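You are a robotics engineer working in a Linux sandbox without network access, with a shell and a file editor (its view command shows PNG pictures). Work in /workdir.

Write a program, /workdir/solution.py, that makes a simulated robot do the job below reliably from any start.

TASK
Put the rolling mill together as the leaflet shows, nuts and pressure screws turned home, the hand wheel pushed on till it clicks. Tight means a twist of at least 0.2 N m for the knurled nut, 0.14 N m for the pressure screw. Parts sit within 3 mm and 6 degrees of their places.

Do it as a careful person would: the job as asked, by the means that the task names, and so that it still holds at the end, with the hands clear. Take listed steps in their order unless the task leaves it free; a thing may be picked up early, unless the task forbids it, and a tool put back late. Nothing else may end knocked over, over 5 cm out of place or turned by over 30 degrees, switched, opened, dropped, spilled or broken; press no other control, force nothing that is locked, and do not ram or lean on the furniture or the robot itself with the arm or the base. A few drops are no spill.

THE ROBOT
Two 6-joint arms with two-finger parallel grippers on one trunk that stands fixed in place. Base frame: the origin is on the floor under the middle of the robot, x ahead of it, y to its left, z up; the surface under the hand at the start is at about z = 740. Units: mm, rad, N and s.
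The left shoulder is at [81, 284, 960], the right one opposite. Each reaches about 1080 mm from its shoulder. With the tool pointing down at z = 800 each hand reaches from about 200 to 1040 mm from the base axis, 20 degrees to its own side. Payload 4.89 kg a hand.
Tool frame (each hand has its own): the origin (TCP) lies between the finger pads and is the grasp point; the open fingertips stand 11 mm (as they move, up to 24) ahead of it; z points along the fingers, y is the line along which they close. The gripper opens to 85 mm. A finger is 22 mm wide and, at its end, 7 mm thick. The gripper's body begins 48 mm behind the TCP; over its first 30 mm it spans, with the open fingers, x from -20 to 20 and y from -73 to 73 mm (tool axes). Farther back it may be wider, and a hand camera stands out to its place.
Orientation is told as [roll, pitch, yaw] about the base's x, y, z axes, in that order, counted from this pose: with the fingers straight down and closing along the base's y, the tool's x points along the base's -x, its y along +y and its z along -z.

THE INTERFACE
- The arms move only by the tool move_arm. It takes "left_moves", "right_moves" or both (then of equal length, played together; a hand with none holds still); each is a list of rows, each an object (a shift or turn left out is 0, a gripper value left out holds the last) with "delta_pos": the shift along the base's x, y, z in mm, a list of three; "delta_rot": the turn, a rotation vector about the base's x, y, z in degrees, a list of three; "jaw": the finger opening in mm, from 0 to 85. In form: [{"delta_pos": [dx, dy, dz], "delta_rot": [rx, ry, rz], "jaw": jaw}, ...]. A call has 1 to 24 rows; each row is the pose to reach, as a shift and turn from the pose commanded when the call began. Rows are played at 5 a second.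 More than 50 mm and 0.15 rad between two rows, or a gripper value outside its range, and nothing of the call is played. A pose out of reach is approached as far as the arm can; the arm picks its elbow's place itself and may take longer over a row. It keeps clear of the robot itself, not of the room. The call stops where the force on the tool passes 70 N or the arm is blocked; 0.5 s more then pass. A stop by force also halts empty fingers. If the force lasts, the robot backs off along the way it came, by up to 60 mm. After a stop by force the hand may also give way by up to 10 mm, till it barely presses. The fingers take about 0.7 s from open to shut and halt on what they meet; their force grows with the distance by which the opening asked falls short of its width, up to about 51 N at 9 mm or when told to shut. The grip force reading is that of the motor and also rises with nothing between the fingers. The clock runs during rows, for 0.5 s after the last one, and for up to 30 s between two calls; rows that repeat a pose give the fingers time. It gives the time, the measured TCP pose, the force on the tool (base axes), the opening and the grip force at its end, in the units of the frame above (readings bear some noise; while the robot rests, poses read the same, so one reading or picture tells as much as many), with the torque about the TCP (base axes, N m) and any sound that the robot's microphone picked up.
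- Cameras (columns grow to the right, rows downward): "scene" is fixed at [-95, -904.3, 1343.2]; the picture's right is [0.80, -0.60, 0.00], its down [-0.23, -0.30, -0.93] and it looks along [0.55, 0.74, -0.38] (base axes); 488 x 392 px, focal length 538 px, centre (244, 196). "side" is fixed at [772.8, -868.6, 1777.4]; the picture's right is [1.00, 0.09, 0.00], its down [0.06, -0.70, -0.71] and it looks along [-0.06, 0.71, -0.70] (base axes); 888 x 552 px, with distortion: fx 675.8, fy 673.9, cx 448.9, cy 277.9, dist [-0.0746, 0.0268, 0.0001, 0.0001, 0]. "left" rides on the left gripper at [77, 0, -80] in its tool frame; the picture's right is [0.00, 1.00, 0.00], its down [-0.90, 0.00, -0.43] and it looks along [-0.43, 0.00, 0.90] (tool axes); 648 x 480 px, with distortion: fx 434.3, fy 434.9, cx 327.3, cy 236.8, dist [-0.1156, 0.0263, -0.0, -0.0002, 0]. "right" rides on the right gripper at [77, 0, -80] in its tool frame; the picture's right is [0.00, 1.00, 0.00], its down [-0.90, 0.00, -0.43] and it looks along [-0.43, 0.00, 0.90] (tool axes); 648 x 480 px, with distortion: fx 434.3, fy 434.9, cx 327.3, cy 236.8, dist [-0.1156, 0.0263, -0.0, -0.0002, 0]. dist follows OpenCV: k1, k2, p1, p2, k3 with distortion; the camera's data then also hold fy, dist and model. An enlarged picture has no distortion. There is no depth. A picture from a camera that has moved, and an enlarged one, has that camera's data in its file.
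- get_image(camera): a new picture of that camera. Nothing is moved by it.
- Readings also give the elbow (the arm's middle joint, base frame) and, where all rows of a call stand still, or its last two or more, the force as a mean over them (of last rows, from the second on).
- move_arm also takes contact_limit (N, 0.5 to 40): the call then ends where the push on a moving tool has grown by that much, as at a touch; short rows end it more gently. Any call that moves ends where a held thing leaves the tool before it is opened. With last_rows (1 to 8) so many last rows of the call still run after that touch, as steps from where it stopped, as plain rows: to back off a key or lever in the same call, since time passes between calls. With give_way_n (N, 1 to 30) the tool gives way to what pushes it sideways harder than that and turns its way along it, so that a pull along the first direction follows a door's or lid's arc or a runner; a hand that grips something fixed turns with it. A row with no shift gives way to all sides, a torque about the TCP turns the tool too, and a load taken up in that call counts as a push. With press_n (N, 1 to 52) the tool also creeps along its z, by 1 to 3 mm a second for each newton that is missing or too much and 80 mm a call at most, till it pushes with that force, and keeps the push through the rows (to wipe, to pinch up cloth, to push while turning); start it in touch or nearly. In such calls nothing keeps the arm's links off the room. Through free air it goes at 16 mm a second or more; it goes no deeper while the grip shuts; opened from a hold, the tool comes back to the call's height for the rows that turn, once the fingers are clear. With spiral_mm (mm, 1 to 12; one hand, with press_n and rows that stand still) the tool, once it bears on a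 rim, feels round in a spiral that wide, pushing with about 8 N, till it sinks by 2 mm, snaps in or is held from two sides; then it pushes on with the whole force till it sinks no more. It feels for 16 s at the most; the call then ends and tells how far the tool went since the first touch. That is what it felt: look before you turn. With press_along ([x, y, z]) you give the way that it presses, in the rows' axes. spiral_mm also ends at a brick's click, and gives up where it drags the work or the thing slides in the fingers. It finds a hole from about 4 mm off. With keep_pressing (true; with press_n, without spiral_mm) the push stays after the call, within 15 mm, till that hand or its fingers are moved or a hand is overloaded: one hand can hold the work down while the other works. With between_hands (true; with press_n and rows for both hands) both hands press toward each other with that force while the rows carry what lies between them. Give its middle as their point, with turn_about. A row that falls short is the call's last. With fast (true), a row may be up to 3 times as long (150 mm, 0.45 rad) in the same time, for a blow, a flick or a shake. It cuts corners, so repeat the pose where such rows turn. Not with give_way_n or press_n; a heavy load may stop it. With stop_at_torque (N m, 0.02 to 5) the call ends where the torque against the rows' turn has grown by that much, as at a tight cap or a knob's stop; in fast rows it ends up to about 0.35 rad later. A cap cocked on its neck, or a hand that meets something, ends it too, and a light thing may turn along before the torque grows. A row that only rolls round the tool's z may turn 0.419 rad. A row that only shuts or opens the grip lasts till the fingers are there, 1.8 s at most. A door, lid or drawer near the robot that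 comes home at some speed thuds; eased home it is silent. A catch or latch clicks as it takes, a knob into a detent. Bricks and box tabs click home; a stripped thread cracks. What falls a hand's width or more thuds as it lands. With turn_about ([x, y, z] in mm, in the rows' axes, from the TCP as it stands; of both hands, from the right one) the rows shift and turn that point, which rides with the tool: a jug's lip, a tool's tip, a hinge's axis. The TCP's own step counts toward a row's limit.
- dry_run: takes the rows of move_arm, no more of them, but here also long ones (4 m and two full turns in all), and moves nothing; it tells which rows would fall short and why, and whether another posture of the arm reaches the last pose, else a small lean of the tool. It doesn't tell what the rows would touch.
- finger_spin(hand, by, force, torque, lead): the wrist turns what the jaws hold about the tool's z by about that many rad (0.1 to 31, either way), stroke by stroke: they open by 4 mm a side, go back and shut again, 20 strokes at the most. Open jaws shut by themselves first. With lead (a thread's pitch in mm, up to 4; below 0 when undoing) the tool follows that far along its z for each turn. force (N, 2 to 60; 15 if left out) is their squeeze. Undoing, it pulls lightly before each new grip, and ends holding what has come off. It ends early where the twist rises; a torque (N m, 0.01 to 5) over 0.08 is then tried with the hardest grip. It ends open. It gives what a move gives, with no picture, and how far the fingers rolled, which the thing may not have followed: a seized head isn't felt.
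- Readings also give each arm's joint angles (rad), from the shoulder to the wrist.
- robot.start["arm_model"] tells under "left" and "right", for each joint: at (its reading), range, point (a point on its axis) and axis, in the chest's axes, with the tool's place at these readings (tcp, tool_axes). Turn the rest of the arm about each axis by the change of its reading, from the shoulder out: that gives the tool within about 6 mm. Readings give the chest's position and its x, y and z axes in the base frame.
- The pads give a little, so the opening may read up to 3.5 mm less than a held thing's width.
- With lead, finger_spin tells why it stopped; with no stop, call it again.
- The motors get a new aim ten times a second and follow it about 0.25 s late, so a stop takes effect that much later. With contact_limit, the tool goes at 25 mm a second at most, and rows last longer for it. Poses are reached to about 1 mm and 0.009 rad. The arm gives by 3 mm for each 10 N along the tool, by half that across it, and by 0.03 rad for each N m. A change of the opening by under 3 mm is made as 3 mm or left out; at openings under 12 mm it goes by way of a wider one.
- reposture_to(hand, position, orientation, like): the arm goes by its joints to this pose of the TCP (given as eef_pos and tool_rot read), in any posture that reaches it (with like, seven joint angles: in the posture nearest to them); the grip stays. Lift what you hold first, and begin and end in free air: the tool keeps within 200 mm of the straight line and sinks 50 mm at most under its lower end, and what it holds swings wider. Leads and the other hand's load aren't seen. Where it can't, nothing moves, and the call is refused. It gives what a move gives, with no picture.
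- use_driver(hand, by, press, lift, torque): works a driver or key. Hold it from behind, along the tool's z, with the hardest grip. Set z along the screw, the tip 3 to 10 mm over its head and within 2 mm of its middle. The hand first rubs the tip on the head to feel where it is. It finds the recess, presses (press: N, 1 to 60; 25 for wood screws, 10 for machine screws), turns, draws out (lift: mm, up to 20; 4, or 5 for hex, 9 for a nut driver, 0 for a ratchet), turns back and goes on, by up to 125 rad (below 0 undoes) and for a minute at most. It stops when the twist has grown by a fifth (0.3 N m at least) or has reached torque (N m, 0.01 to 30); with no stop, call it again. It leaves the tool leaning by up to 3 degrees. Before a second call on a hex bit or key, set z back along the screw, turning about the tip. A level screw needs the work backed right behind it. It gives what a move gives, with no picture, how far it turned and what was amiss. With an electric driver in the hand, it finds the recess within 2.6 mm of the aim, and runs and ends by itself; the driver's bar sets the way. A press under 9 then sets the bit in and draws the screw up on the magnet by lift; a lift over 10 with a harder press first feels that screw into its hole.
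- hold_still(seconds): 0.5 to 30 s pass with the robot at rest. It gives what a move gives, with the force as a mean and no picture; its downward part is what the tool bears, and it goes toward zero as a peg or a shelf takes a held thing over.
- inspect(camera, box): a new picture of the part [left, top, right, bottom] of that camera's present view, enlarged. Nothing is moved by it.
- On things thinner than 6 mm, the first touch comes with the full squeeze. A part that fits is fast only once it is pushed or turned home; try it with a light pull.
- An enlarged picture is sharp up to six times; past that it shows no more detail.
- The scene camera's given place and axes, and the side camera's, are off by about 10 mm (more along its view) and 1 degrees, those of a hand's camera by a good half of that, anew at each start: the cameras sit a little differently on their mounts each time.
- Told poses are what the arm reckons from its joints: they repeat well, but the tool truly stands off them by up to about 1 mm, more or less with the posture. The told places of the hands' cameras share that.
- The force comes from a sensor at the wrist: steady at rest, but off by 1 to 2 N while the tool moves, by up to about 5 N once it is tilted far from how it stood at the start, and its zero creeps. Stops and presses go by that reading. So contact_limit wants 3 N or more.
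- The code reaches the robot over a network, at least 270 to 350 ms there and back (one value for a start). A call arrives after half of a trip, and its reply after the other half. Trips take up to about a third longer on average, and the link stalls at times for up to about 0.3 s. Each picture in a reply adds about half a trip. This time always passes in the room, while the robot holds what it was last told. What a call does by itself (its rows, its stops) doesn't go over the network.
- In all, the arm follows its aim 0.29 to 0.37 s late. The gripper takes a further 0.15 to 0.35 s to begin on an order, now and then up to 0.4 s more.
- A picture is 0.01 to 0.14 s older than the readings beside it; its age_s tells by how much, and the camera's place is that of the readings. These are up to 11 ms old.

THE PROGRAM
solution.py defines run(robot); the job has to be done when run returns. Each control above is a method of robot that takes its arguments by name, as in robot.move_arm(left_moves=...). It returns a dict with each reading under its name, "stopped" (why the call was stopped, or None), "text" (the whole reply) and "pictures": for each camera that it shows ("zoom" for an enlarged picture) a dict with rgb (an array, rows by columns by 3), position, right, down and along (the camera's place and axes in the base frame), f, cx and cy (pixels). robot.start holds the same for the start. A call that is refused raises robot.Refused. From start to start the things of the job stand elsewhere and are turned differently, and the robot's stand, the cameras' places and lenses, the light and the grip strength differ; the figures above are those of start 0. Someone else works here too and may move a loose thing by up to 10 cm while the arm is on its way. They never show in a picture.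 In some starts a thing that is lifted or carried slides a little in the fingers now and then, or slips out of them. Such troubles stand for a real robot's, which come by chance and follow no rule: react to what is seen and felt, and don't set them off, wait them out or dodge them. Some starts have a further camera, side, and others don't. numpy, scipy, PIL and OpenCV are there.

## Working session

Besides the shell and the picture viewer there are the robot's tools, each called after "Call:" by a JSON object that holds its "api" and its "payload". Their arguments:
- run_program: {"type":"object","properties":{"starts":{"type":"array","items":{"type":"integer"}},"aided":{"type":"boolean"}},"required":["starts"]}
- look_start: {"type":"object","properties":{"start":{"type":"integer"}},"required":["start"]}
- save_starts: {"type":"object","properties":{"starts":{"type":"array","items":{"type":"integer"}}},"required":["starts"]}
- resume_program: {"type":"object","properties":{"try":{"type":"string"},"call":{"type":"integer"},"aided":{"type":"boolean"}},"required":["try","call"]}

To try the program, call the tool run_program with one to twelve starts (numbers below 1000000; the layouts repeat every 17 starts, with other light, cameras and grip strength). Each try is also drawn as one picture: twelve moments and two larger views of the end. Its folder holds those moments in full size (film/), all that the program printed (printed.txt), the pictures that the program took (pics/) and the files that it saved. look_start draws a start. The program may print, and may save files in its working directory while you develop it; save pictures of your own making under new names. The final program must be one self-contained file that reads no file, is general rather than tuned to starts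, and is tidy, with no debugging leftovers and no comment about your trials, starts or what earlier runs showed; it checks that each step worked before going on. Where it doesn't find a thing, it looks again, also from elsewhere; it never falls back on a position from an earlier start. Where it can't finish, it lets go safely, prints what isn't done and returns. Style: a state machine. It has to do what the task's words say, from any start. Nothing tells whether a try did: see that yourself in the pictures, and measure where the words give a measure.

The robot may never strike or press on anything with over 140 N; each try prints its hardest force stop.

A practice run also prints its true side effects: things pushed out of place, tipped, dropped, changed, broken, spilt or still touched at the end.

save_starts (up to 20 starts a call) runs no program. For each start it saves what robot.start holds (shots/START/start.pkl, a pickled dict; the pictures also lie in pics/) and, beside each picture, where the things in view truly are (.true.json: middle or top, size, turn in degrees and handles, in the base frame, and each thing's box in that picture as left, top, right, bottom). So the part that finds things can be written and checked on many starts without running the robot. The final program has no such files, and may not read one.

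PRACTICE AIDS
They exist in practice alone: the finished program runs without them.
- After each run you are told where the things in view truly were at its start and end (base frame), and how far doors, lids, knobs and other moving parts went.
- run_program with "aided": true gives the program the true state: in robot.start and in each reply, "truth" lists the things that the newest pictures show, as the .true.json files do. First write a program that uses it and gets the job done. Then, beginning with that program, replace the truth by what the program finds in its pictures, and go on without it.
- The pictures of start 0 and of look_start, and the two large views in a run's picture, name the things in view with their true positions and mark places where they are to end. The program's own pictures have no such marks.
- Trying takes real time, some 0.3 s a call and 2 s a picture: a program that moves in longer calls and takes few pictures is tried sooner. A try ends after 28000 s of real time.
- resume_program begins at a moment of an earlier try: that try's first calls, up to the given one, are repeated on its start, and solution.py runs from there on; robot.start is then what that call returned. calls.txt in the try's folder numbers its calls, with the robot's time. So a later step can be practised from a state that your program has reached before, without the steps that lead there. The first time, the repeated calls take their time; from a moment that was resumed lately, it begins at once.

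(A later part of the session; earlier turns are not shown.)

```bash
cd /workdir && cat src/z_job.py
```

```text
# ---------------------------------------------------------------- the job

TABLE_HEIGHT = 740.0
# The push, in newtons, that ends a careful move.
TOUCH = 5.0
# How often a state may come round for one part.
PATIENCE = 9


class Job:
    """The state machine: each state is a method that returns the next state, or None at the end.

    locate_frame > calibrate_cameras > survey, then for each step of the leaflet
    choose > approach > grasp > carry > align > insert > (screw_home) > release > verify, and at last review > finish.
    A part that can't be fitted as it lies goes from grasp to put_down and back to choose.
    verify calls for push_home or regrip where a part is not home yet. Any Trouble leads to recover.
    """

    def __init__(self, robot):
        self.robot = robot
        self.hands = [Hand(robot, side) for side in ("left", "right")]
        self.hand = self.hands[1]
        self.steps = leaflet()
        self.done = {}
        self.visits = Counter()
        self.bench = self.crew = self.step = self.planner = self.plan = self.hold = self.seating = None
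        # The step's part is in the mill or right before it; that part on the map; its thread has come tight.
        self.at_mill, self.fitting, self.tight = False, None, False

    def run(self, state):
        while state:
            state = self.advance(state)

    def advance(self, state):
        self.visits[state] += 1
        if self.visits[state] > PATIENCE:
            return self.give_up
        try:
            return state()
        except (Trouble, self.robot.Refused) as trouble:
            print(f"Setback: {trouble}")
            return self.recover

    @property
    def name(self):
        return self.step.kind.name

    @property
    def way(self):
        return self.bench.frame.place[:3, :3] @ self.step.way

    @property
    def fastened(self):
        if self.step.clicks:
            return any(hand.clicked for hand in self.hands)
        return self.tight or not self.step.thread

    def at_hand(self):
        """The loose parts that would do for the step."""
        return [thing for thing in self.bench.things if thing.loose and thing.kind is self.step.kind]

    def lacking(self):
        """The kinds of which fewer are known than the job has."""
        known = [thing.kind for thing in self.bench.things]
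        wanted = [*HOLDERS, *(step.kind for step in self.steps)]
        return [kind for kind in [*HOLDERS, *PARTS] if known.count(kind) < wanted.count(kind)]

    def loose_kinds(self):
        """What may turn up on the table."""
        lacking = self.lacking()
        packed = [kind for holder in HOLDERS if holder in lacking for kind, _ in holder.contents]
        to_do = [step.kind for step in self.steps if step not in self.done]
        return [kind for kind in [*HOLDERS, *PARTS]
                if kind not in packed and (kind in lacking or kind in to_do and kind.stand is None)]

    def forget(self, thing):
        if thing in self.bench.things:
            self.bench.things.remove(thing)

    # -- getting to know the bench

    def spot_frame(self):
        """Roughly where the frame stands, as the hands see it while they turn on the spot."""
        homes = [hand.aim for hand in self.hands]
        for yaw in (0, 60, -60):
            for hand, home in zip(self.hands, homes) if yaw else ():
                hand.glide(moved(home, (0, 0, 0, 0, 0, yaw)))
            spot = blue_patch([hand.look() for hand in self.hands], TABLE_HEIGHT)
            if spot is not None:
                return spot
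        raise Trouble("the frame is not in sight")

    def locate_frame(self):
        spot = self.spot_frame()
        self.bench = Bench(pose(*spot), self.hands)
        self.crew = Crew(self.hands, self.bench)
        for bearing_angle in (30, 0, 60):
            picture = self.crew.view(self.hands[1], spot + 60 * Z, 450, 64, bearing_angle, but=[self.bench.frame])
            seen = picture and blue_patch([picture], TABLE_HEIGHT)
            if seen is not None:
                spot = seen
                frame = find_frame(picture, spot)
                note("frame", frame.place[:3, 3], heading(frame.place), frame.score)
                self.bench.frame.place = pose(*frame.place[:2, 3], TABLE_HEIGHT, yaw=heading(frame.place))
                if frame.score > 0.3:
                    return self.calibrate_cameras
        raise Trouble("the frame can't be made out")

    def calibrate_cameras(self):
        frame, swing = self.bench.frame, 9 * self.visits[self.recover]
        for hand in self.hands[::-1]:
            views = []
            for jaw, elevation, bearing_angle in ((85, 50, 0), (55, 62, 65), (28, 78, 0), (45, 62, -65)):
                picture = self.crew.view(hand, frame.centre - 25 * Z, 330, elevation, bearing_angle + swing, jaw, [frame])
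                if picture:
                    views.append((picture, hand.opening))
            if len(views) < 3:
                raise Trouble(f"the {hand.side} camera has too few views of the frame")
            mount, place, frame_fit, finger_fit = calibrate(hand, views, frame.place)
            note("calibrated", hand.side, place[:3, 3], heading(place), frame_fit, finger_fit)
            if frame_fit < 0.45:
                raise Trouble(f"the {hand.side} camera's views of the frame don't agree")
            hand.mount, frame.place = mount, place
        return self.survey

    def look_over(self, spot, elevation=64, bearing_angle=0, upright=True):
        picture = self.crew.glance(np.r_[spot[:2], self.bench.level + 10], 340, elevation, bearing_angle)
        return self.crew.refresh(picture, self.loose_kinds(), upright) if picture else []

    def survey(self):
        odd = [spot for point in apply(self.bench.frame.place, SURVEY) for spot in self.look_over(point)]
        note("lacking", [kind.name for kind in self.lacking()], np.round(odd).tolist())
        for spot, bearing_angle in itertools.product(odd[:6], (35, -35)):
            if self.lacking():
                self.look_over(spot, 70, bearing_angle)
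        return self.next_step

    # -- one part after the other

    def next_step(self):
        self.step = next((step for step in self.steps if step not in self.done), None)
        self.plan, self.at_mill, self.fitting, self.tight = None, False, None, False
        self.visits = Counter({self.review: self.visits[self.review]})
        return self.choose if self.step else self.review

    def choose(self):
        things = [self.fitting] if self.fitting else self.at_hand()
        if not things:
            return self.search
        self.planner = Planner(self.bench, self.step, 2.0 * max(0, self.visits[self.recover] - 1))
        self.plan = self.planner.plan(things)
        if self.plan is None:
            raise Trouble(f"no way is found to take the {self.name}")
        self.hand = self.plan.hand
        return self.approach

    def approach(self):
        """Stand off from the part and see where it lies now."""
        hand, thing, _, pick, _ = self.plan
        self.crew.travel(hand, pick.tool @ pose(z=-STAND_OFF), pick.opening)
        seen = self.crew.sighting(hand.look()).judge(thing.kind, thing.place, but=thing)
        tool = seen.place @ inverse(thing.place) @ pick.tool
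        note("seen", seen.score, difference(pick.tool, tool))
        if seen.score < 0.35:
            raise Trouble(f"the {thing.kind.name} is not where it was")
        thing.place = seen.place
        self.plan = self.plan._replace(pick=pick._replace(tool=tool))
        return self.grasp if np.linalg.norm(difference(pick.tool, tool)) < 7 else self.choose

    def grasp(self):
        hand, thing, grip, pick, goal = self.plan
        if hand.glide(pick.tool, 10, contact_limit=TOUCH):
            raise Trouble(f"the fingers met something over the {thing.kind.name}")
        hand.set_jaw(0)
        if not grip.width - 4.5 < hand.opening < max(grip.width + 4, pick.opening - 10):
            raise Trouble(f"the fingers missed the {thing.kind.name}")
        thing.place = pick.tool @ inverse(grip.tool)
        yaws = np.linspace(0, -pick.skew, abs(pick.skew) // 7 + 1)
        self.hold = Hold(hand, thing.kind.shape, [thing.turned(yaw) for yaw in yaws])
        thing.place = hand.tool @ self.hold.place
        self.forget(thing)
        self.at_mill, self.fitting = False, None
        if hand.glide(raised(hand.aim, 40), 15):
            raise Trouble(f"the {thing.kind.name} did not come up")
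        return self.carry if goal is None else self.put_down

    def put_down(self):
        hand, thing, grip, _, goal = self.plan
        self.crew.travel(hand, raised(goal @ inverse(self.hold.place), 40), load=self.hold)
        self.hold.follow(hand.look())
        hand.glide(raised(goal @ inverse(self.hold.place), 25), 10, contact_limit=TOUCH)
        hand.glide(raised(goal @ inverse(self.hold.place), -3), 5, contact_limit=TOUCH)
        if not self.hold.lasts or (hand.tool @ self.hold.place)[2, 3] > goal[2, 3] + 6:
            raise Trouble(f"the {thing.kind.name} did not reach the table")
        hand.set_jaw(max(grip.width, self.hold.width) + 14)
        self.hold, thing.place = None, goal
        self.bench.things.append(thing)
        hand.glide(hand.aim @ pose(z=-STAND_OFF))
        return self.choose

    def carry(self):
        self.seating = self.planner.seating(self.hand, self.hold.place, self.plan.grip.width, 0.7)
        if self.seating is None:
            raise Trouble(f"the {self.name} can't be fitted as it is held")
        self.crew.travel(self.hand, shifted(self.seating.tool, -(self.step.entry + 10) * self.way), load=self.hold)
        self.at_mill = True
        return self.align

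    def line_up(self, back, tolerance):
        """Bring the part on the line to its seat, as the camera sees both. Returns False if it has slid too far."""
        for _ in range(3):
            picture = self.hand.look()
            if self.hold.follow(picture) > 2.5:
                return False
            part = picture.tool @ self.hold.place
            frame = self.crew.frame_in(picture, (self.hold.shape, part))
            seat = pose(*apply(frame, self.step.seat[:3, 3]), yaw=heading(frame)) @ self.seating.turn
            self.seating = self.seating._replace(tool=seat @ inverse(self.hold.place))
            error = difference(part, shifted(seat, -back * self.way))
            note("error", error)
            if np.linalg.norm(np.cross(error[:3], self.way)) < tolerance and np.linalg.norm(error[3:]) < 1:
                break
            self.draw_near(back)
        return True

    def draw_near(self, back):
        if self.hand.glide(shifted(self.seating.tool, -back * self.way), 10, contact_limit=TOUCH):
            raise Trouble(f"the {self.name} was stopped before its seat")

    def align(self):
        if not self.line_up(self.step.entry + 10, 1.5):
            return self.withdraw
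        self.draw_near(self.step.rim + 5)
        return self.insert if self.line_up(self.step.rim + 5, 0.6) else self.withdraw

    def short_of_seat(self):
        return difference(self.hand.tool, self.seating.tool)[:3] @ self.way

    def slide_in(self):
        """Move the part along its way till it meets something. Returns whether it has found its guide."""
        self.hand.glide(shifted(self.seating.tool, (-self.seating.drop or 2) * self.way), 5, contact_limit=TOUCH + 2)
        note("short", self.short_of_seat())
        if not self.hold.lasts:
            raise Trouble(f"the {self.name} left the fingers")
        return self.short_of_seat() < self.step.guided

    def insert(self):
        for hand in self.hands:
            hand.clicked = False
        if not self.slide_in():
            self.hand.press(self.way, [12], spiral_mm=4)
            self.seating = self.seating._replace(tool=shifted(self.hand.aim, self.short_of_seat() * self.way))
            if not self.slide_in():
                raise Trouble(f"the {self.name} does not go in")
        part = self.hold.place
        centred = angle_between(part[:3, 2], -Z) < 3 and np.linalg.norm(part[:2, 3]) < 1.5
        return self.screw_home if self.step.thread and centred else self.release

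    def screw_home(self):
        self.hold = None
        self.tight = any(self.hand.spin(31, self.step.thread) for _ in range(5))
        note("short", self.short_of_seat())
        if self.tight and self.short_of_seat() > 3:
            self.tight = False
            self.hand.spin(-7, self.step.thread)
        return self.release

    def release(self):
        self.hand.set_jaw(self.plan.grip.width + 8)
        self.hold = None
        if self.hand.glide(self.step.leaving(self.hand.aim)):
            raise Trouble(f"the hand was stopped as it left the {self.name}")
        return self.verify

    def verify(self):
        """See how the part sits, and choose what is still to be done to it."""
        self.forget(self.fitting)
        short = self.crew.find_in_seat(self.step, self.hand)
        if short is None:
            self.at_mill, self.fitting, self.tight = False, None, False
            raise Trouble(f"the {self.name} is not in its seat")
        home = short < HOME and self.fastened
        place = shifted(self.bench.frame.place @ self.step.seat, -(0 if home else short) * self.way)
        self.fitting = Thing(self.step.kind, place, loose=False)
        self.bench.things.append(self.fitting)
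        if home:
            self.done[self.step] = self.fitting
            return self.next_step
        if self.step.thread:
            return self.regrip
        return self.push_home if self.visits[self.push_home] < 3 and self.planner.push(self.fitting) else self.choose

    def regrip(self):
        """Take a threaded part that stands on its thread from straight above."""
        turning = self.planner.turning()
        if turning is None:
            raise Trouble(f"no hand can turn the {self.name}")
        self.hand, grip, self.seating = turning
        self.plan = self.plan._replace(hand=self.hand, grip=grip)
        short = difference(self.fitting.place, self.bench.frame.place @ self.step.seat)[:3] @ self.way
        self.crew.travel(self.hand, raised(self.seating.tool, short + 25), grip.width + 8)
        frame = self.crew.frame_in(self.hand.look(), (self.step.kind.shape, self.fitting.place))
        error = apply(frame, self.step.seat[:3, 3]) - apply(self.bench.frame.place, self.step.seat[:3, 3])
        self.seating = self.seating._replace(tool=shifted(self.seating.tool, error))
        self.draw_near(short)
        return self.screw_home

    def push_home(self):
        """Push the part into its seat with the fingertips."""
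        self.hand, push = self.planner.push(self.fitting)
        self.crew.travel(self.hand, push.tool @ pose(z=-30), 13)
        if self.hand.glide(push.tool, 10, contact_limit=TOUCH):
            raise Trouble(f"the fingers met something before the {self.name}")
        self.hand.glide(shifted(push.tool, 12 * self.way), 4, contact_limit=TOUCH)
        self.hand.press(self.way, (20, 35, 44, 52) if self.step.clicks else (15,))
        self.hand.glide(push.tool, 10)
        self.hand.glide(push.tool @ pose(z=-30))
        return self.verify

    # -- when something goes wrong

    def recover(self):
        if self.hold and self.hold.lasts:
            return self.withdraw if self.at_mill else self.put_back
        self.let_go()
        if self.step is None:
            return self.finish if self.done else self.locate_frame
        if self.at_mill:
            return self.verify
        if self.plan:
            self.forget(self.plan.thing)
        return self.search

    def let_go(self):
        """Open fingers that pinch something, and lift any hand that is close to things."""
        self.hold = None
        for hand in self.hands:
            if hand.opening > 3 and hand.squeeze > 15:
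                hand.set_jaw(hand.opening + 10)
            if self.bench and self.bench.room(hand, hand.angles, max(hand.opening, 0)) < 25:
                hand.glide(raised(hand.aim, 60), 10, contact_limit=2 * TOUCH)

    def withdraw(self):
        """Back the part out, to set it in anew or, where that keeps failing, to take it anew."""
        if self.hand.glide(shifted(self.hand.aim, min(0, self.short_of_seat() - self.step.entry - 10) * self.way), 10):
            raise Trouble(f"the {self.name} did not come out")
        self.at_mill = False
        return self.carry if self.visits[self.withdraw] % 3 else self.put_back

    def put_back(self):
        hand, thing, grip, *_ = self.plan
        goal = self.planner.put_aside(hand, thing, grip) if self.visits[self.put_back] % 2 else None
        self.plan = self.plan._replace(goal=thing.place if goal is None else goal)
        return self.put_down

    def search(self):
        """Look for what is lost: first where it was and under the hand, then all over the bench, from three sides."""
        leads = [self.plan.thing.centre, self.hand.tool[:3, 3]] if self.plan else []
        self.plan = None
        for elevation, bearing_angle in ((64, 0), (54, 60), (54, -60)):
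            for spot in [*leads, *apply(self.bench.frame.place, SURVEY)]:
                odd = self.look_over(spot, elevation, bearing_angle, upright=False)
                note("lacking", [kind.name for kind in self.lacking()], np.round(odd).tolist())
                if not self.lacking():
                    return self.choose
            if self.at_hand():
                return self.choose
        raise Trouble(f"no {self.name} is in sight")

    # -- the end

    def review(self):
        """Look once more at the last parts, which nothing holds down."""
        for step in self.steps[-4:-1]:
            self.forget(self.done[step])
            short = self.crew.find_in_seat(step, self.hand)
            if short is None or short > HOME:
                del self.done[step]
                self.next_step()
                self.planner, self.at_mill = Planner(self.bench, step), True
                return self.verify
            self.bench.things.append(self.done[step])
        return self.finish

    def give_up(self):
        """Set down what is held, as safely as that can still be done."""
        self.visits.clear()
        if self.hold and self.hold.lasts:
            with contextlib.suppress(Trouble, self.robot.Refused):
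                if self.at_mill:
                    self.withdraw()
                self.put_back()()
        with contextlib.suppress(self.robot.Refused):
            if self.hold and self.hold.lasts:
                height = self.bench.height(self.hold.shape, self.hand.tool @ self.hold.place)
                self.hand.glide(raised(self.hand.aim, -height - 3), 5, contact_limit=TOUCH)
            self.let_go()
        return self.finish

    def finish(self):
        for hand in self.hands if self.crew else ():
            with contextlib.suppress(Trouble, self.robot.Refused):
                self.crew.park(hand)
        left = [step.kind.name for step in self.steps if step not in self.done]
        print("Not done: " + ", ".join(left) if left else "The rolling mill is put together.")
        return None


def run(robot):
    job = Job(robot)
    job.run(job.locate_frame)
```

```bash
cd /workdir && cat src/a_geometry.py src/b_parts.py
```

```text
import contextlib
import copy
import functools
import itertools
import re
from collections import Counter, namedtuple
from dataclasses import dataclass, field

import cv2
import numpy as np
from scipy.optimize import least_squares
from scipy.spatial import ConvexHull
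from scipy.spatial.transform import Rotation

# ---------------------------------------------------------------- geometry

X, Y, Z = np.eye(3)
FAR = 30.0


def pose(x=0.0, y=0.0, z=0.0, roll=0.0, pitch=0.0, yaw=0.0):
    """4x4 transform from a position in mm and angles in degrees."""
    result = np.eye(4)
    result[:3, :3] = Rotation.from_euler("xyz", [roll, pitch, yaw], degrees=True).as_matrix()
    result[:3, 3] = x, y, z
    return result


def twist(step):
    """4x4 transform from a shift in mm and a rotation vector in degrees."""
    result = np.eye(4)
    result[:3, :3] = cv2.Rodrigues(np.radians(np.array(step[3:], float)))[0]
    result[:3, 3] = step[:3]
    return result


def inverse(transform):
    return np.linalg.inv(transform)


def apply(transform, points):
    return np.asarray(points, float) @ transform[:3, :3].T + transform[:3, 3]


def shifted(transform, shift):
    result = transform.copy()
    result[:3, 3] += shift
    return result


def raised(transform, height):
    return shifted(transform, (0, 0, height))


def difference(start, end):
    """Shift and rotation vector (degrees), in base axes, that lead from one pose to another."""
    turn = Rotation.from_matrix(end[:3, :3] @ start[:3, :3].T).as_rotvec(degrees=True)
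    return np.concatenate([end[:3, 3] - start[:3, 3], turn])


def moved(transform, step):
    """The pose after a shift and a turn about its own origin, both in base axes."""
    result = shifted(transform, step[:3])
    result[:3, :3] = twist(step)[:3, :3] @ transform[:3, :3]
    return result


def unit(vectors):
    return vectors / np.maximum(np.linalg.norm(vectors, axis=-1, keepdims=True), 1e-9)


def heading(transform):
    return float(np.degrees(np.arctan2(transform[1, 0], transform[0, 0])))


def angle_between(first, second):
    return float(np.degrees(np.arccos(np.clip(np.dot(first, second), -1, 1))))


class Prism:
    """A convex, counter-clockwise outline drawn out along a coordinate axis."""

    def __init__(self, outline, low, high, axis=2):
        outline = np.asarray(outline, float)
        count = len(outline)
        bottom, top = (np.roll(np.c_[outline, np.full(count, level)], axis + 1, 1) for level in (low, high))
        up = np.tile(np.eye(3)[axis], (count, 1))
        sides = unit(np.cross(np.roll(bottom, -1, 0) - bottom, up))
        self.normals = np.vstack([sides, up[0], -up[0]])
        self.offsets = np.r_[(sides * bottom).sum(1), high, -low]
        self.corners = np.vstack([bottom, top])
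        self.edges = np.stack([np.vstack([bottom, top, bottom]),
                               np.vstack([np.roll(bottom, -1, 0), np.roll(top, -1, 0), top]),
                               np.vstack([sides, sides, sides]),
                               np.vstack([-up, up, np.roll(sides, 1, 0)])], 1)


    def placed(self, transform):
        result = copy.copy(self)
        result.normals = self.normals @ transform[:3, :3].T
        result.offsets = self.offsets + result.normals @ transform[:3, 3]
        result.corners = apply(transform, self.corners)
        result.edges = self.edges @ transform[:3, :3].T
        result.edges[:, :2] += transform[:3, 3]
        return result


def box(x0, x1, y0, y1, z0, z1):
    x0, x1 = sorted((x0, x1))
    y0, y1 = sorted((y0, y1))
    return Prism([(x0, y0), (x1, y0), (x1, y1), (x0, y1)], z0, z1)


def circle(radius, centre=(0, 0), count=32):
    angles = np.arange(count) * 2 * np.pi / count
    return np.c_[np.cos(angles), np.sin(angles)] * radius + centre


def cylinder(radius, low, high, centre=(0, 0), axis=2, count=32):
    return Prism(circle(radius, centre, count), low, high, axis)


def bar(start, end, radius, half_width):
    """A link with round ends between two pivots in the y-z plane."""
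    ends = np.vstack([circle(radius, start, 8), circle(radius, end, 8)])
    return Prism(ends[ConvexHull(ends).vertices], -half_width, half_width, 0)


def mark(outline, level, facing=1, axis=2):
    """Edges of a closed line that lies on a flat face, such as the mouth of a hole."""
    starts = np.roll(np.c_[outline, np.full(len(outline), level)], axis + 1, 1)
    normals = np.tile(facing * np.eye(3)[axis], (len(outline), 1))
    return np.stack([starts, np.roll(starts, -1, 0), normals, normals], 1)


class Shape:
    """A rigid thing: a union of prisms, with points sampled along its edges.

    `plain` prisms hide what lies behind them but have no edges worth matching.
    """

    def __init__(self, prisms, marks=(), plain=(), spacing=2.0):
        self.prisms = prisms
        solids = list(prisms) + list(plain)
        self.normals = np.vstack([solid.normals for solid in solids])
        self.offsets = np.concatenate([solid.offsets for solid in solids])
        self.first = np.cumsum([0] + [len(solid.offsets) for solid in solids[:-1]])
        self.hulls = [solid.corners for solid in solids]
        self.corners = np.vstack(self.hulls)
        self.low, self.high = self.corners.min(0), self.corners.max(0)
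        self.centre = (self.low + self.high) / 2
        self.radius = np.linalg.norm(self.corners - self.centre, axis=1).max()
        self.edges = edges = np.vstack([solid.edges for solid in prisms] + list(marks))
        lengths = np.linalg.norm(edges[:, 1] - edges[:, 0], axis=1)
        counts = np.maximum(1, (lengths / spacing).astype(int))
        index = np.repeat(np.arange(len(edges)), counts)
        share = np.concatenate([(np.arange(count) + 0.5) / count for count in counts])
        start, end, one, other = edges[index].transpose(1, 0, 2)
        points = start + share[:, None] * (end - start)
        keep = np.ones(len(points), bool)
        for probe in (one + other, one - 0.5 * other, other - 0.5 * one):
            keep &= self.distance(points + 0.1 * probe) > 0
        self.index, self.share = index[keep], share[keep]
        self.points, self.tangents = points[keep], unit(end - start)[keep]
        self.one, self.other = one[keep], other[keep]
        bend = (self.one * self.other).sum(1)
        self.smooth = (bend > 0.85) & (bend < 0.99999)
        probes = np.vstack([self.corners, self.points])
        self.probes = probes[np.unique(np.round(probes / 3), axis=0, return_index=True)[1]]

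    def core(self):
        """Some points spread through the inside."""
        points = np.random.default_rng(0).uniform(self.low, self.high, (2000, 3))
        return points[self.distance(points) < -0.5][:120]

    def distance(self, points):
        """Signed distance to the surface; a lower bound outside."""
        return np.maximum.reduceat(points @ self.normals.T - self.offsets, self.first, 1).min(1)

    def nearest(self, points, radii=0.0):
        """The least distance to any of the points, or to balls round them; FAR at most."""
        radii = np.broadcast_to(radii, len(points))
        rough = np.maximum(self.low - points, points - self.high).max(1)
        near = rough - radii < FAR
        if not near.any():
            return FAR
        return min(FAR, (np.maximum(self.distance(points[near]), rough[near]) - radii[near]).min())

    def gap(self, place, other, other_place):
        """The distance between this shape and another one, each at its place; FAR at most."""
        into = inverse(other_place) @ place
        if np.linalg.norm(apply(into, self.centre) - other.centre) > self.radius + other.radius + FAR:
            return FAR
        return min(other.nearest(apply(into, self.probes)), self.nearest(apply(inverse(into), other.corners)))

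    def hides(self, points, eye):
        """Which of the points cannot be seen from the eye."""
        rays = points - eye
        share = np.clip(rays @ (self.centre - eye) / (rays ** 2).sum(1), 0, 1)
        hidden = np.linalg.norm(eye + share[:, None] * rays - self.centre, axis=1) < self.radius
        outside = points[hidden] @ self.normals.T - self.offsets
        slope = (eye @ self.normals.T - self.offsets) - outside
        slope[np.abs(slope) < 1e-9] = 1e-9
        crossing = -outside / slope
        enter = np.maximum.reduceat(np.where(slope < 0, crossing, 0.0), self.first, 1)
        leave = np.minimum.reduceat(np.where(slope > 0, crossing, 1.0), self.first, 1)
        hidden[hidden] = (np.maximum(enter, 0) < np.minimum(leave, 1)).any(1)
        return hidden

    def visible(self, eye):
        """Indices of the edge points that show from the eye."""
        sight = unit(eye - self.points)
        one, other = (self.one * sight).sum(1), (self.other * sight).sum(1)
        facing = np.where(self.smooth, one * other < 0, np.maximum(one, other) > 0.1)
        index = np.flatnonzero(facing)
        lifted = self.points[index] + 0.15 * (self.one[index] + self.other[index])
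        return index[~self.hides(lifted, eye)]


# ---------------------------------------------------------------- the gripper


def fingertip(opening):
    """How far the fingertips stand ahead of the TCP."""
    return np.sqrt(57.15 ** 2 - (opening / 2 - 5.5) ** 2) - 32.5


def pad_shape():
    """The pad of the finger on +y, with its inner face at y = 0 and its tip at z = 0."""
    arc = [(5 * np.cos(angle) - 5, 5 * np.sin(angle) + 6) for angle in np.linspace(0, np.pi / 2, 7)]
    outline = [(-37.5, -11)] + [(z, -x) for z, x in arc[::-1]] + arc + [(-37.5, 11)]
    return Shape([Prism(outline, 0, 6.55, 1)], [np.array([[(11, 1.55, -37.5), (11, 1.55, -5), X, X]])],
                 [box(-7.5, 7.5, 6.55, 12.5, -47.5, -7)], 0.7)


@functools.cache
def hand_shape(opening, camera=True):
    """The gripper in the tool's frame."""
    inner, tip = opening / 2, fingertip(opening)
    swing = np.radians(29) - np.arcsin((inner - 5.5) / 57.15)
    solids = [box(-15, 15, -24, 24, -70, -50), box(-15, 15, -42, 42, -100, -66), cylinder(39, -150, -94, count=12),
              box(-53, -28, -18, 18, -118, -80)]
    if camera:
        solids += [box(60, 99, -15, 15, -118, -80), box(35, 62, -7, 7, -128, -98)]
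    for side in (1, -1):
        knuckle = (side * (30.6 + 32 * np.cos(swing)), 32 * np.sin(swing) - 83.5)
        pivot, heel = (side * (inner + 7.7), tip - 44.5), (side * (inner + 25.7), tip - 51)
        solids += [bar((side * 13.2, -77.5), pivot, 6, 19.5), bar((side * 30.6, -83.5), knuckle, 8, 13.6),
                   bar(knuckle, heel, 6, 13.6), bar(pivot, heel, 6, 9),
                   box(-7.5, 7.5, side * (inner + 6), side * (inner + 13), tip - 45, tip - 7),
                   box(-11, 11, side * inner, side * (inner + 7), tip - 37.5, tip)]
    return Shape(solids, spacing=3)


PAD = pad_shape()

# ---------------------------------------------------------------- the parts

GREEN, BLUE, RED, GOLD, GLARE, DARK, GREY = range(7)


@dataclass(eq=False)
class Grip:
    """A pose of the tool in a part's frame. Only a `firm` grip will do to fit the part."""
    tool: np.ndarray
    width: float
    cost: float
    firm: bool


def pinches(point, across, width, toward, tilts, depths=(4,), cost=0.0, firm=True):
    """Grips that close along `across`, with the fingertips `depths` beyond a point and tilted about that line."""
    grips = []
    for tilt, depth, flip in itertools.product(tilts, depths, (1, -1)):
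        tool = np.eye(4)
        tool[:3, 1], tool[:3, 2] = flip * across, twist(np.r_[0, 0, 0, tilt * across])[:3, :3] @ toward
        tool[:3, 0] = np.cross(tool[:3, 1], tool[:3, 2])
        tool[:3, 3] = point + tool[:3, 2] * (depth - fingertip(width))
        grips.append(Grip(tool, width, cost + min(abs(tilt), 60) / 10 + 0.4 * (depths[0] - depth), firm))
    return grips


def turns(axis, step):
    return [twist(np.r_[0, 0, 0, angle * axis]) for angle in range(0, 360, step)]


@dataclass(eq=False)
class Kind:
    """What a sort of thing looks like, how it can lie and be held, and which turns leave it the same.

    downs: the directions in its own frame that can point down when it lies on the table.
    spin: the axis about which it looks the same at any angle.
    stand: its pose over the table when it stands in its holder.
    contents: for a holder, the parts that come in it, and where.
    rivals: turns that change it, but leave most of its edges where they were.
    pushes: poses of the fingertips just short of where they can push it into its seat.
    """
    name: str
    shape: Shape
    colours: tuple
    downs: list = field(default_factory=lambda: [-Z])
    twins: list = field(default_factory=lambda: turns(Z, 180))
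    spin: np.ndarray = None
    grips: list = ()
    stand: np.ndarray = None
    contents: list = ()
    rivals: list = ()
    pushes: list = ()

    def __post_init__(self):
        distinct = {}
        for grip in sorted(self.grips, key=lambda grip: grip.cost):
            distinct.setdefault(min(tuple(np.round(twin @ grip.tool, 2).flat) for twin in self.twins), grip)
        self.grips = list(distinct.values())
        top = np.array([0, 0, self.shape.high[2] + 3])
        self.pushes = self.pushes or pinches(top, Y, 13, -Z, (0,), (0,)) + pinches(top + 3 * Z, Y, 13, -Z, (20, -20), (0,))
        self.rests = []
        for down in self.downs:
            rest = np.eye(4)
            rest[:3, :3] = Rotation.align_vectors([-Z], [down])[0].as_matrix()
            middle = apply(rest, self.shape.centre)
            self.rests.append(shifted(rest, (-middle[0], -middle[1], -apply(rest, self.shape.corners)[:, 2].min())))


SLIGHT = (0, 5, -5, 10, -10, 15, -15, 20, -20, 30, -30, 40, -40)
AROUND = range(-165, 181, 15)
FLIPS = [pose(), pose(yaw=180), pose(roll=180), pose(pitch=180)]


def flips(height):
    return [pose(z=height / 2) @ flip @ pose(z=-height / 2) for flip in FLIPS]


def frame_shape():
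    solids = [box(-79, 79, -75.8, 107.7, 0, 12.6), box(-29, 29, 68.4, 72.4, 12.6, 23.5),
              box(-29, 29, 99.3, 103.3, 12.6, 23.5)]
    bolts = []
    for a in (1, -1):
        solids += [box(-18.25, 18.25, a * 41.35, a * 62.65, 12.6, 41.7), box(a * 29, a * 33, 68.4, 103.3, 12.6, 23.5),
                   box(a * 52.7, a * 70.9, -16.9, 16.9, 12.6, 55.3), box(a * 57.5, a * 66.5, -10.7, 10.7, 55.3, 71.6)]
        for b in (1, -1):
            stud = (a * 35, b * 52)
            solids += [box(a * 18.25, a * 46.65, b * 41.35, b * 62.65, 12.6, 136.7),
                       cylinder(4, 136.7, 160.3, stud, count=12), cylinder(3, 160.3, 161.3, stud, count=12)]
            bolts.append(cylinder(9, 12.6, 20.2, (a * 67, b * 62), count=8))
    return Shape(solids, plain=bolts)


def bearing(name, height, groove_above, groove_below, pinch_height):
    xs = -9.45 * np.cos(np.linspace(0, np.pi, 9))
    groove = np.sqrt(np.maximum(9.45 ** 2 - xs ** 2, 0))
    top, bottom = height - groove_above * groove, groove_below * groove
    solids = [Prism([(bottom[i], xs[i]), (top[i], xs[i]), (top[i + 1], xs[i + 1]), (bottom[i + 1], xs[i + 1])],
                    -15, 15, 1) for i in range(8)]
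    for a in (1, -1):
        solids += [box(a * 9.45, a * 17.5, -11.55, 11.55, 0, height),
                   box(a * 9.45, a * 22.5, 11.55, 15, 0, height), box(a * 9.45, a * 22.5, -15, -11.55, 0, height)]
    middle = np.array([0, 0, height / 2])
    grips = pinches(pinch_height * Z, Y, 30, -Z, SLIGHT, (5, 3))
    grips += pinches(middle, Y, 30, -Z, AROUND, (6, 2), 3, False)
    for side in (1, -1):
        grips += pinches(middle + 9 * side * Y, X, 45, -side * Y, range(-75, 76, 15), (8, 3), 5, False)
    same_ends = groove_above == groove_below
    return Kind(name, Shape(solids, spacing=1.2), (GOLD, GLARE), [-Z, Y, X] + [Z] * (not same_ends),
                flips(height) if same_ends else turns(Z, 180), grips=grips)


def roller(name, shaft_end, tip_end):
    sections = [(20, -36, 36), (9, shaft_end, 77), (21.3, 77, 91)] + [(6, tip_end, shaft_end)] * (tip_end < shaft_end)
    shape = Shape([cylinder(*section, axis=1) for section in sections], spacing=1.5)
    grips = pinches(4 * Y, X, 40, -Z, (0, 8, -8, 16, -16, 24, -24), (8,))
    return Kind(name, shape, (GREY, GLARE, DARK), twins=turns(Y, 10), spin=Y, grips=grips, stand=pose(z=27))


def plate():
    holes = [mark(circle(radius, (x, 0), 16), level, facing) for x, radius in ((-35, 4.75), (0, 5.5), (35, 4.75))
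             for level, facing in ((12, 1), (0, -1))]
    grips = pinches(7 * Z, Y, 24, -Z, SLIGHT, (4.5, 3, 1, -1))
    grips += pinches(7 * Z, Y, 24, -Z, (40, -40, 45, -45, 50, -50), (-3, -5), 4, False)
    grips += pinches(6 * Z, Z, 12, -Y, (0, 20, -20), (6,), 4, False)
    return Kind("bridge plate", Shape([box(-48, 48, -12, 12, 0, 12)], holes, spacing=1.2), (BLUE,), [-Z, Y],
                flips(12), grips=grips)


def nut():
    shape = Shape([cylinder(12.4, 4.5, 14), cylinder(11.7, 14, 14.8), cylinder(8.1, 0, 4.5)],
                  [mark(circle(4.35), 14.8), mark(circle(4.35), 0, -1)], spacing=1)
    grips = pinches(9 * Z, Y, 24.8, -Z, (0,), (5.5,))
    grips += pinches(9 * Z, Y, 24.8, -Z, [*SLIGHT[3:], *AROUND], (5, 2.5, 0), 12, False)
    return Kind("knurled nut", shape, (GOLD, GLARE), [-Z, Z, X], turns(Z, 15), Z, grips)


def screw():
    lobes = [cylinder(5.5, 41.4, 51.2, centre, count=12) for centre in circle(12.3, count=10)]
    shape = Shape([cylinder(5, 0, 41.4, count=16), cylinder(13, 41.4, 51.2, count=10), *lobes], spacing=1.2)
    grips = pinches(46.5 * Z, Y, 34, -Z, (0,), (7,))
    grips += pinches(46.5 * Z, Y, 34, -Z, AROUND, (5, 2), 12, False)
    return Kind("pressure screw", shape, (DARK, GREY), [Z, (1, 0, -0.31)], turns(Z, 36), grips=grips, stand=pose())


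def feed_table():
    shape = Shape([box(-24, 24, -25.3, 25.3, 22.5, 25.3), box(-24, 24, 25.3, 28, 22.5, 32.3),
                   box(-24, 24, -28, -25.3, 22.5, 32.3), box(-12, 12, -17, 17, 0, 22.5)], spacing=1.2)
    grips = [grip for x in (0, 9, -9, 15, -15, 19, -19)
             for grip in pinches((x, 0, 27), Y, 56, -Z, (*SLIGHT, 8, -8, 12, -12), (9,), (x / 12) ** 2)]
    grips += pinches(25 * Z, Y, 56, -Z, AROUND, (6,), 4, False) + pinches(24 * Z, X, 48, -Z, AROUND, (8,), 5, False)
    return Kind("feed table", shape, (GREY, GLARE), [-Z, Z, (0, 1, -0.49), (1, 0, -0.53)], grips=grips)


def guard():
    shape = Shape([box(-27.8, 27.8, 9.9, 12.4, 0, 118), box(-25.3, 25.3, -12.4, 9.9, 115.5, 118),
                   box(-27.8, -25.3, -12.4, 9.9, 0, 118), box(25.3, 27.8, -12.4, 9.9, 0, 118)], spacing=1.5)
    grips = pinches((0, 2, 102), X, 55.6, -Z, (*SLIGHT, 50, -50, 60, -60), (8,))
    grips += pinches((0, 0, 102), Y, 24.8, -Z, AROUND, (8,), 6, False)
    grips += pinches((0, 0, 75), X, 55.6, -Z, AROUND, (6,), 4, False)
    return Kind("gear guard", shape, (GOLD, GLARE), [-Z, Y, -Y, X, -X, Z], [pose()], grips=grips,
                rivals=flips(118)[1:])


def wheel():
    outer, bevel, inner = (circle(radius, count=36) for radius in (47, 45, 39))
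    solids = [cylinder(13, -5, 14, axis=1)]
    for i, j in zip(range(-1, 35), range(36)):
        solids += [Prism([inner[i], bevel[i], bevel[j], inner[j]], -7, 7, 1),
                   Prism([bevel[i], outer[i], outer[j], bevel[j]], -5, 5, 1)]
    bore = [mark(circle(6.25), 14, 1, 1), mark(circle(6.25), -5, -1, 1)]
    grips = pinches(43 * Z, Y, 14, -Z, (0,), (14, 6))
    pushes = [Grip(pose(y=-15, roll=-90 - tilt) @ pose(0, 6, 5 - fingertip(13), yaw=yaw), 13, 0, False)
              for tilt in (45, 35, 55) for yaw in (-90, 90)]
    return Kind("hand wheel", Shape(solids, bore, spacing=1.5), (RED,), [-Y, Y], turns(Y, 10), Y, grips, pose(z=52.2),
                pushes=pushes)


FRAME = Kind("frame", frame_shape(), (BLUE,), twins=[pose()])
SADDLE = bearing("saddle bearing", 20, True, False, 10)
DOUBLE = bearing("double bearing", 40.5, True, True, 28)
ARCH = bearing("arch bearing", 32, False, True, 26)
LONG_ROLLER = roller("long roller", -82, -99)
SHORT_ROLLER = roller("short roller", -70, -70)
PLATE, NUT, SCREW, FEED_TABLE, GUARD, WHEEL = plate(), nut(), screw(), feed_table(), guard(), wheel()
PARTS = [SADDLE, DOUBLE, ARCH, LONG_ROLLER, SHORT_ROLLER, PLATE, NUT, SCREW, FEED_TABLE, GUARD, WHEEL]

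RIBS = [box(x + a * 19, x + a * 23, -30, 30, 7, 12) for x in (43, -43) for a in (1, -1)]
HOLDERS = [
    Kind("roller cradle", Shape([box(-74.5, 74.5, -49.7, 49.7, 0, 7), *RIBS]), (GOLD, GREY, GLARE, DARK), twins=[pose()],
         contents=[(LONG_ROLLER, pose(-43, 0, 27)), (SHORT_ROLLER, pose(43, 0, 27))]),
    Kind("wheel stand", Shape([box(-45, 45, -30, 30, 0, 5), box(-40, 40, 8, 18, 5, 29), box(-40, 40, -18, -8, 5, 29)]),
         (GOLD, RED), twins=[pose()], contents=[(WHEEL, pose(z=52.2))]),
    Kind("screw block", Shape([box(-18, 18, -55, 55, 0, 20)]), (GOLD, DARK, GREY),
         contents=[(SCREW, pose(y=36)), (SCREW, pose(y=-36))]),
]

# What stands round the bench, in the frame's coordinates: table top, two walls, window sill and leaflet.
GREEN_TOP = Shape([box(x, x + 106, y, y + 112, -1, 0) for x in range(-228, 408, 106) for y in range(-596, 524, 112)],
                  spacing=500)
TABLE = Shape([box(-250, 445, -1500, 550, -60, 0)], spacing=100)
LEAFLET = Shape([Prism([(0, 230), (0, 445), (268, 445), (268, 378)], -285, 150, 1)], spacing=100)
ROOM = Shape([box(-1200, 600, 548, 700, -60, 1200), box(443, 600, -1500, 700, -60, 1200),
              box(-1200, -360, 490, 560, 250, 305), *LEAFLET.prisms], spacing=100)
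# The robot's own stand, in the base frame.
STAND = Shape([box(-200, 180, -600, 600, 0, 800)], spacing=100)

# ---------------------------------------------------------------- the leaflet

Thread = namedtuple("Thread", "lead length torque")


@dataclass(eq=False)
class Step:
    """One part and its seat in the frame's coordinates.

    way: the direction in which it goes in; entry: how far before the seat it can first touch the mill;
    rim: how far before the seat it has to find its guide; slack: how far it may slide home by itself.
    """
    kind: Kind
    seat: np.ndarray
    entry: float
    rim: float
    slack: float = 0.0
    thread: Thread = None
    way: np.ndarray = field(default_factory=lambda: -Z)

    @property
    def clicks(self):
        return self.kind is WHEEL

    @property
    def guided(self):
        """So near to its seat the part has surely found its guide."""
        if self.thread:
            return (self.thread.length + self.rim) / 2
        return self.rim / 2 if self.clicks else self.slack + 3

    def leaving(self, tool):
        """The pose to which the open hand draws back from the seat."""
        return raised(tool, self.entry + 10) if self.way[2] else tool @ pose(z=-50)


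def leaflet():
    sides = (52, -52)
    return [
        *(Step(SADDLE, pose(0, y, 42), 120, 95, 14) for y in sides),
        Step(LONG_ROLLER, pose(z=62), 120, 20),
        *(Step(DOUBLE, pose(0, y, 62), 100, 75, 2) for y in sides),
        Step(SHORT_ROLLER, pose(z=102.6), 80, 20),
        *(Step(ARCH, pose(0, y, 102.8), 59, 35, 3) for y in sides),
        *(Step(PLATE, pose(0, y, 137), 25, 25) for y in sides),
        *(Step(NUT, pose(x, y, 149), 13, 13, thread=Thread(1.25, 9.4, 0.3)) for x in (35, -35) for y in sides),
        *(Step(SCREW, pose(0, y, 134.5), 30, 15, thread=Thread(1.25, 7.7, 0.21)) for y in sides),
        *(Step(FEED_TABLE, pose(x, 0, 56), 110, 16) for x in (62, -62)),
        Step(GUARD, pose(0, 85.8, 14), 175, 10),
        Step(WHEEL, pose(0, -96, 62), 18, 18, way=Y),
    ]
```

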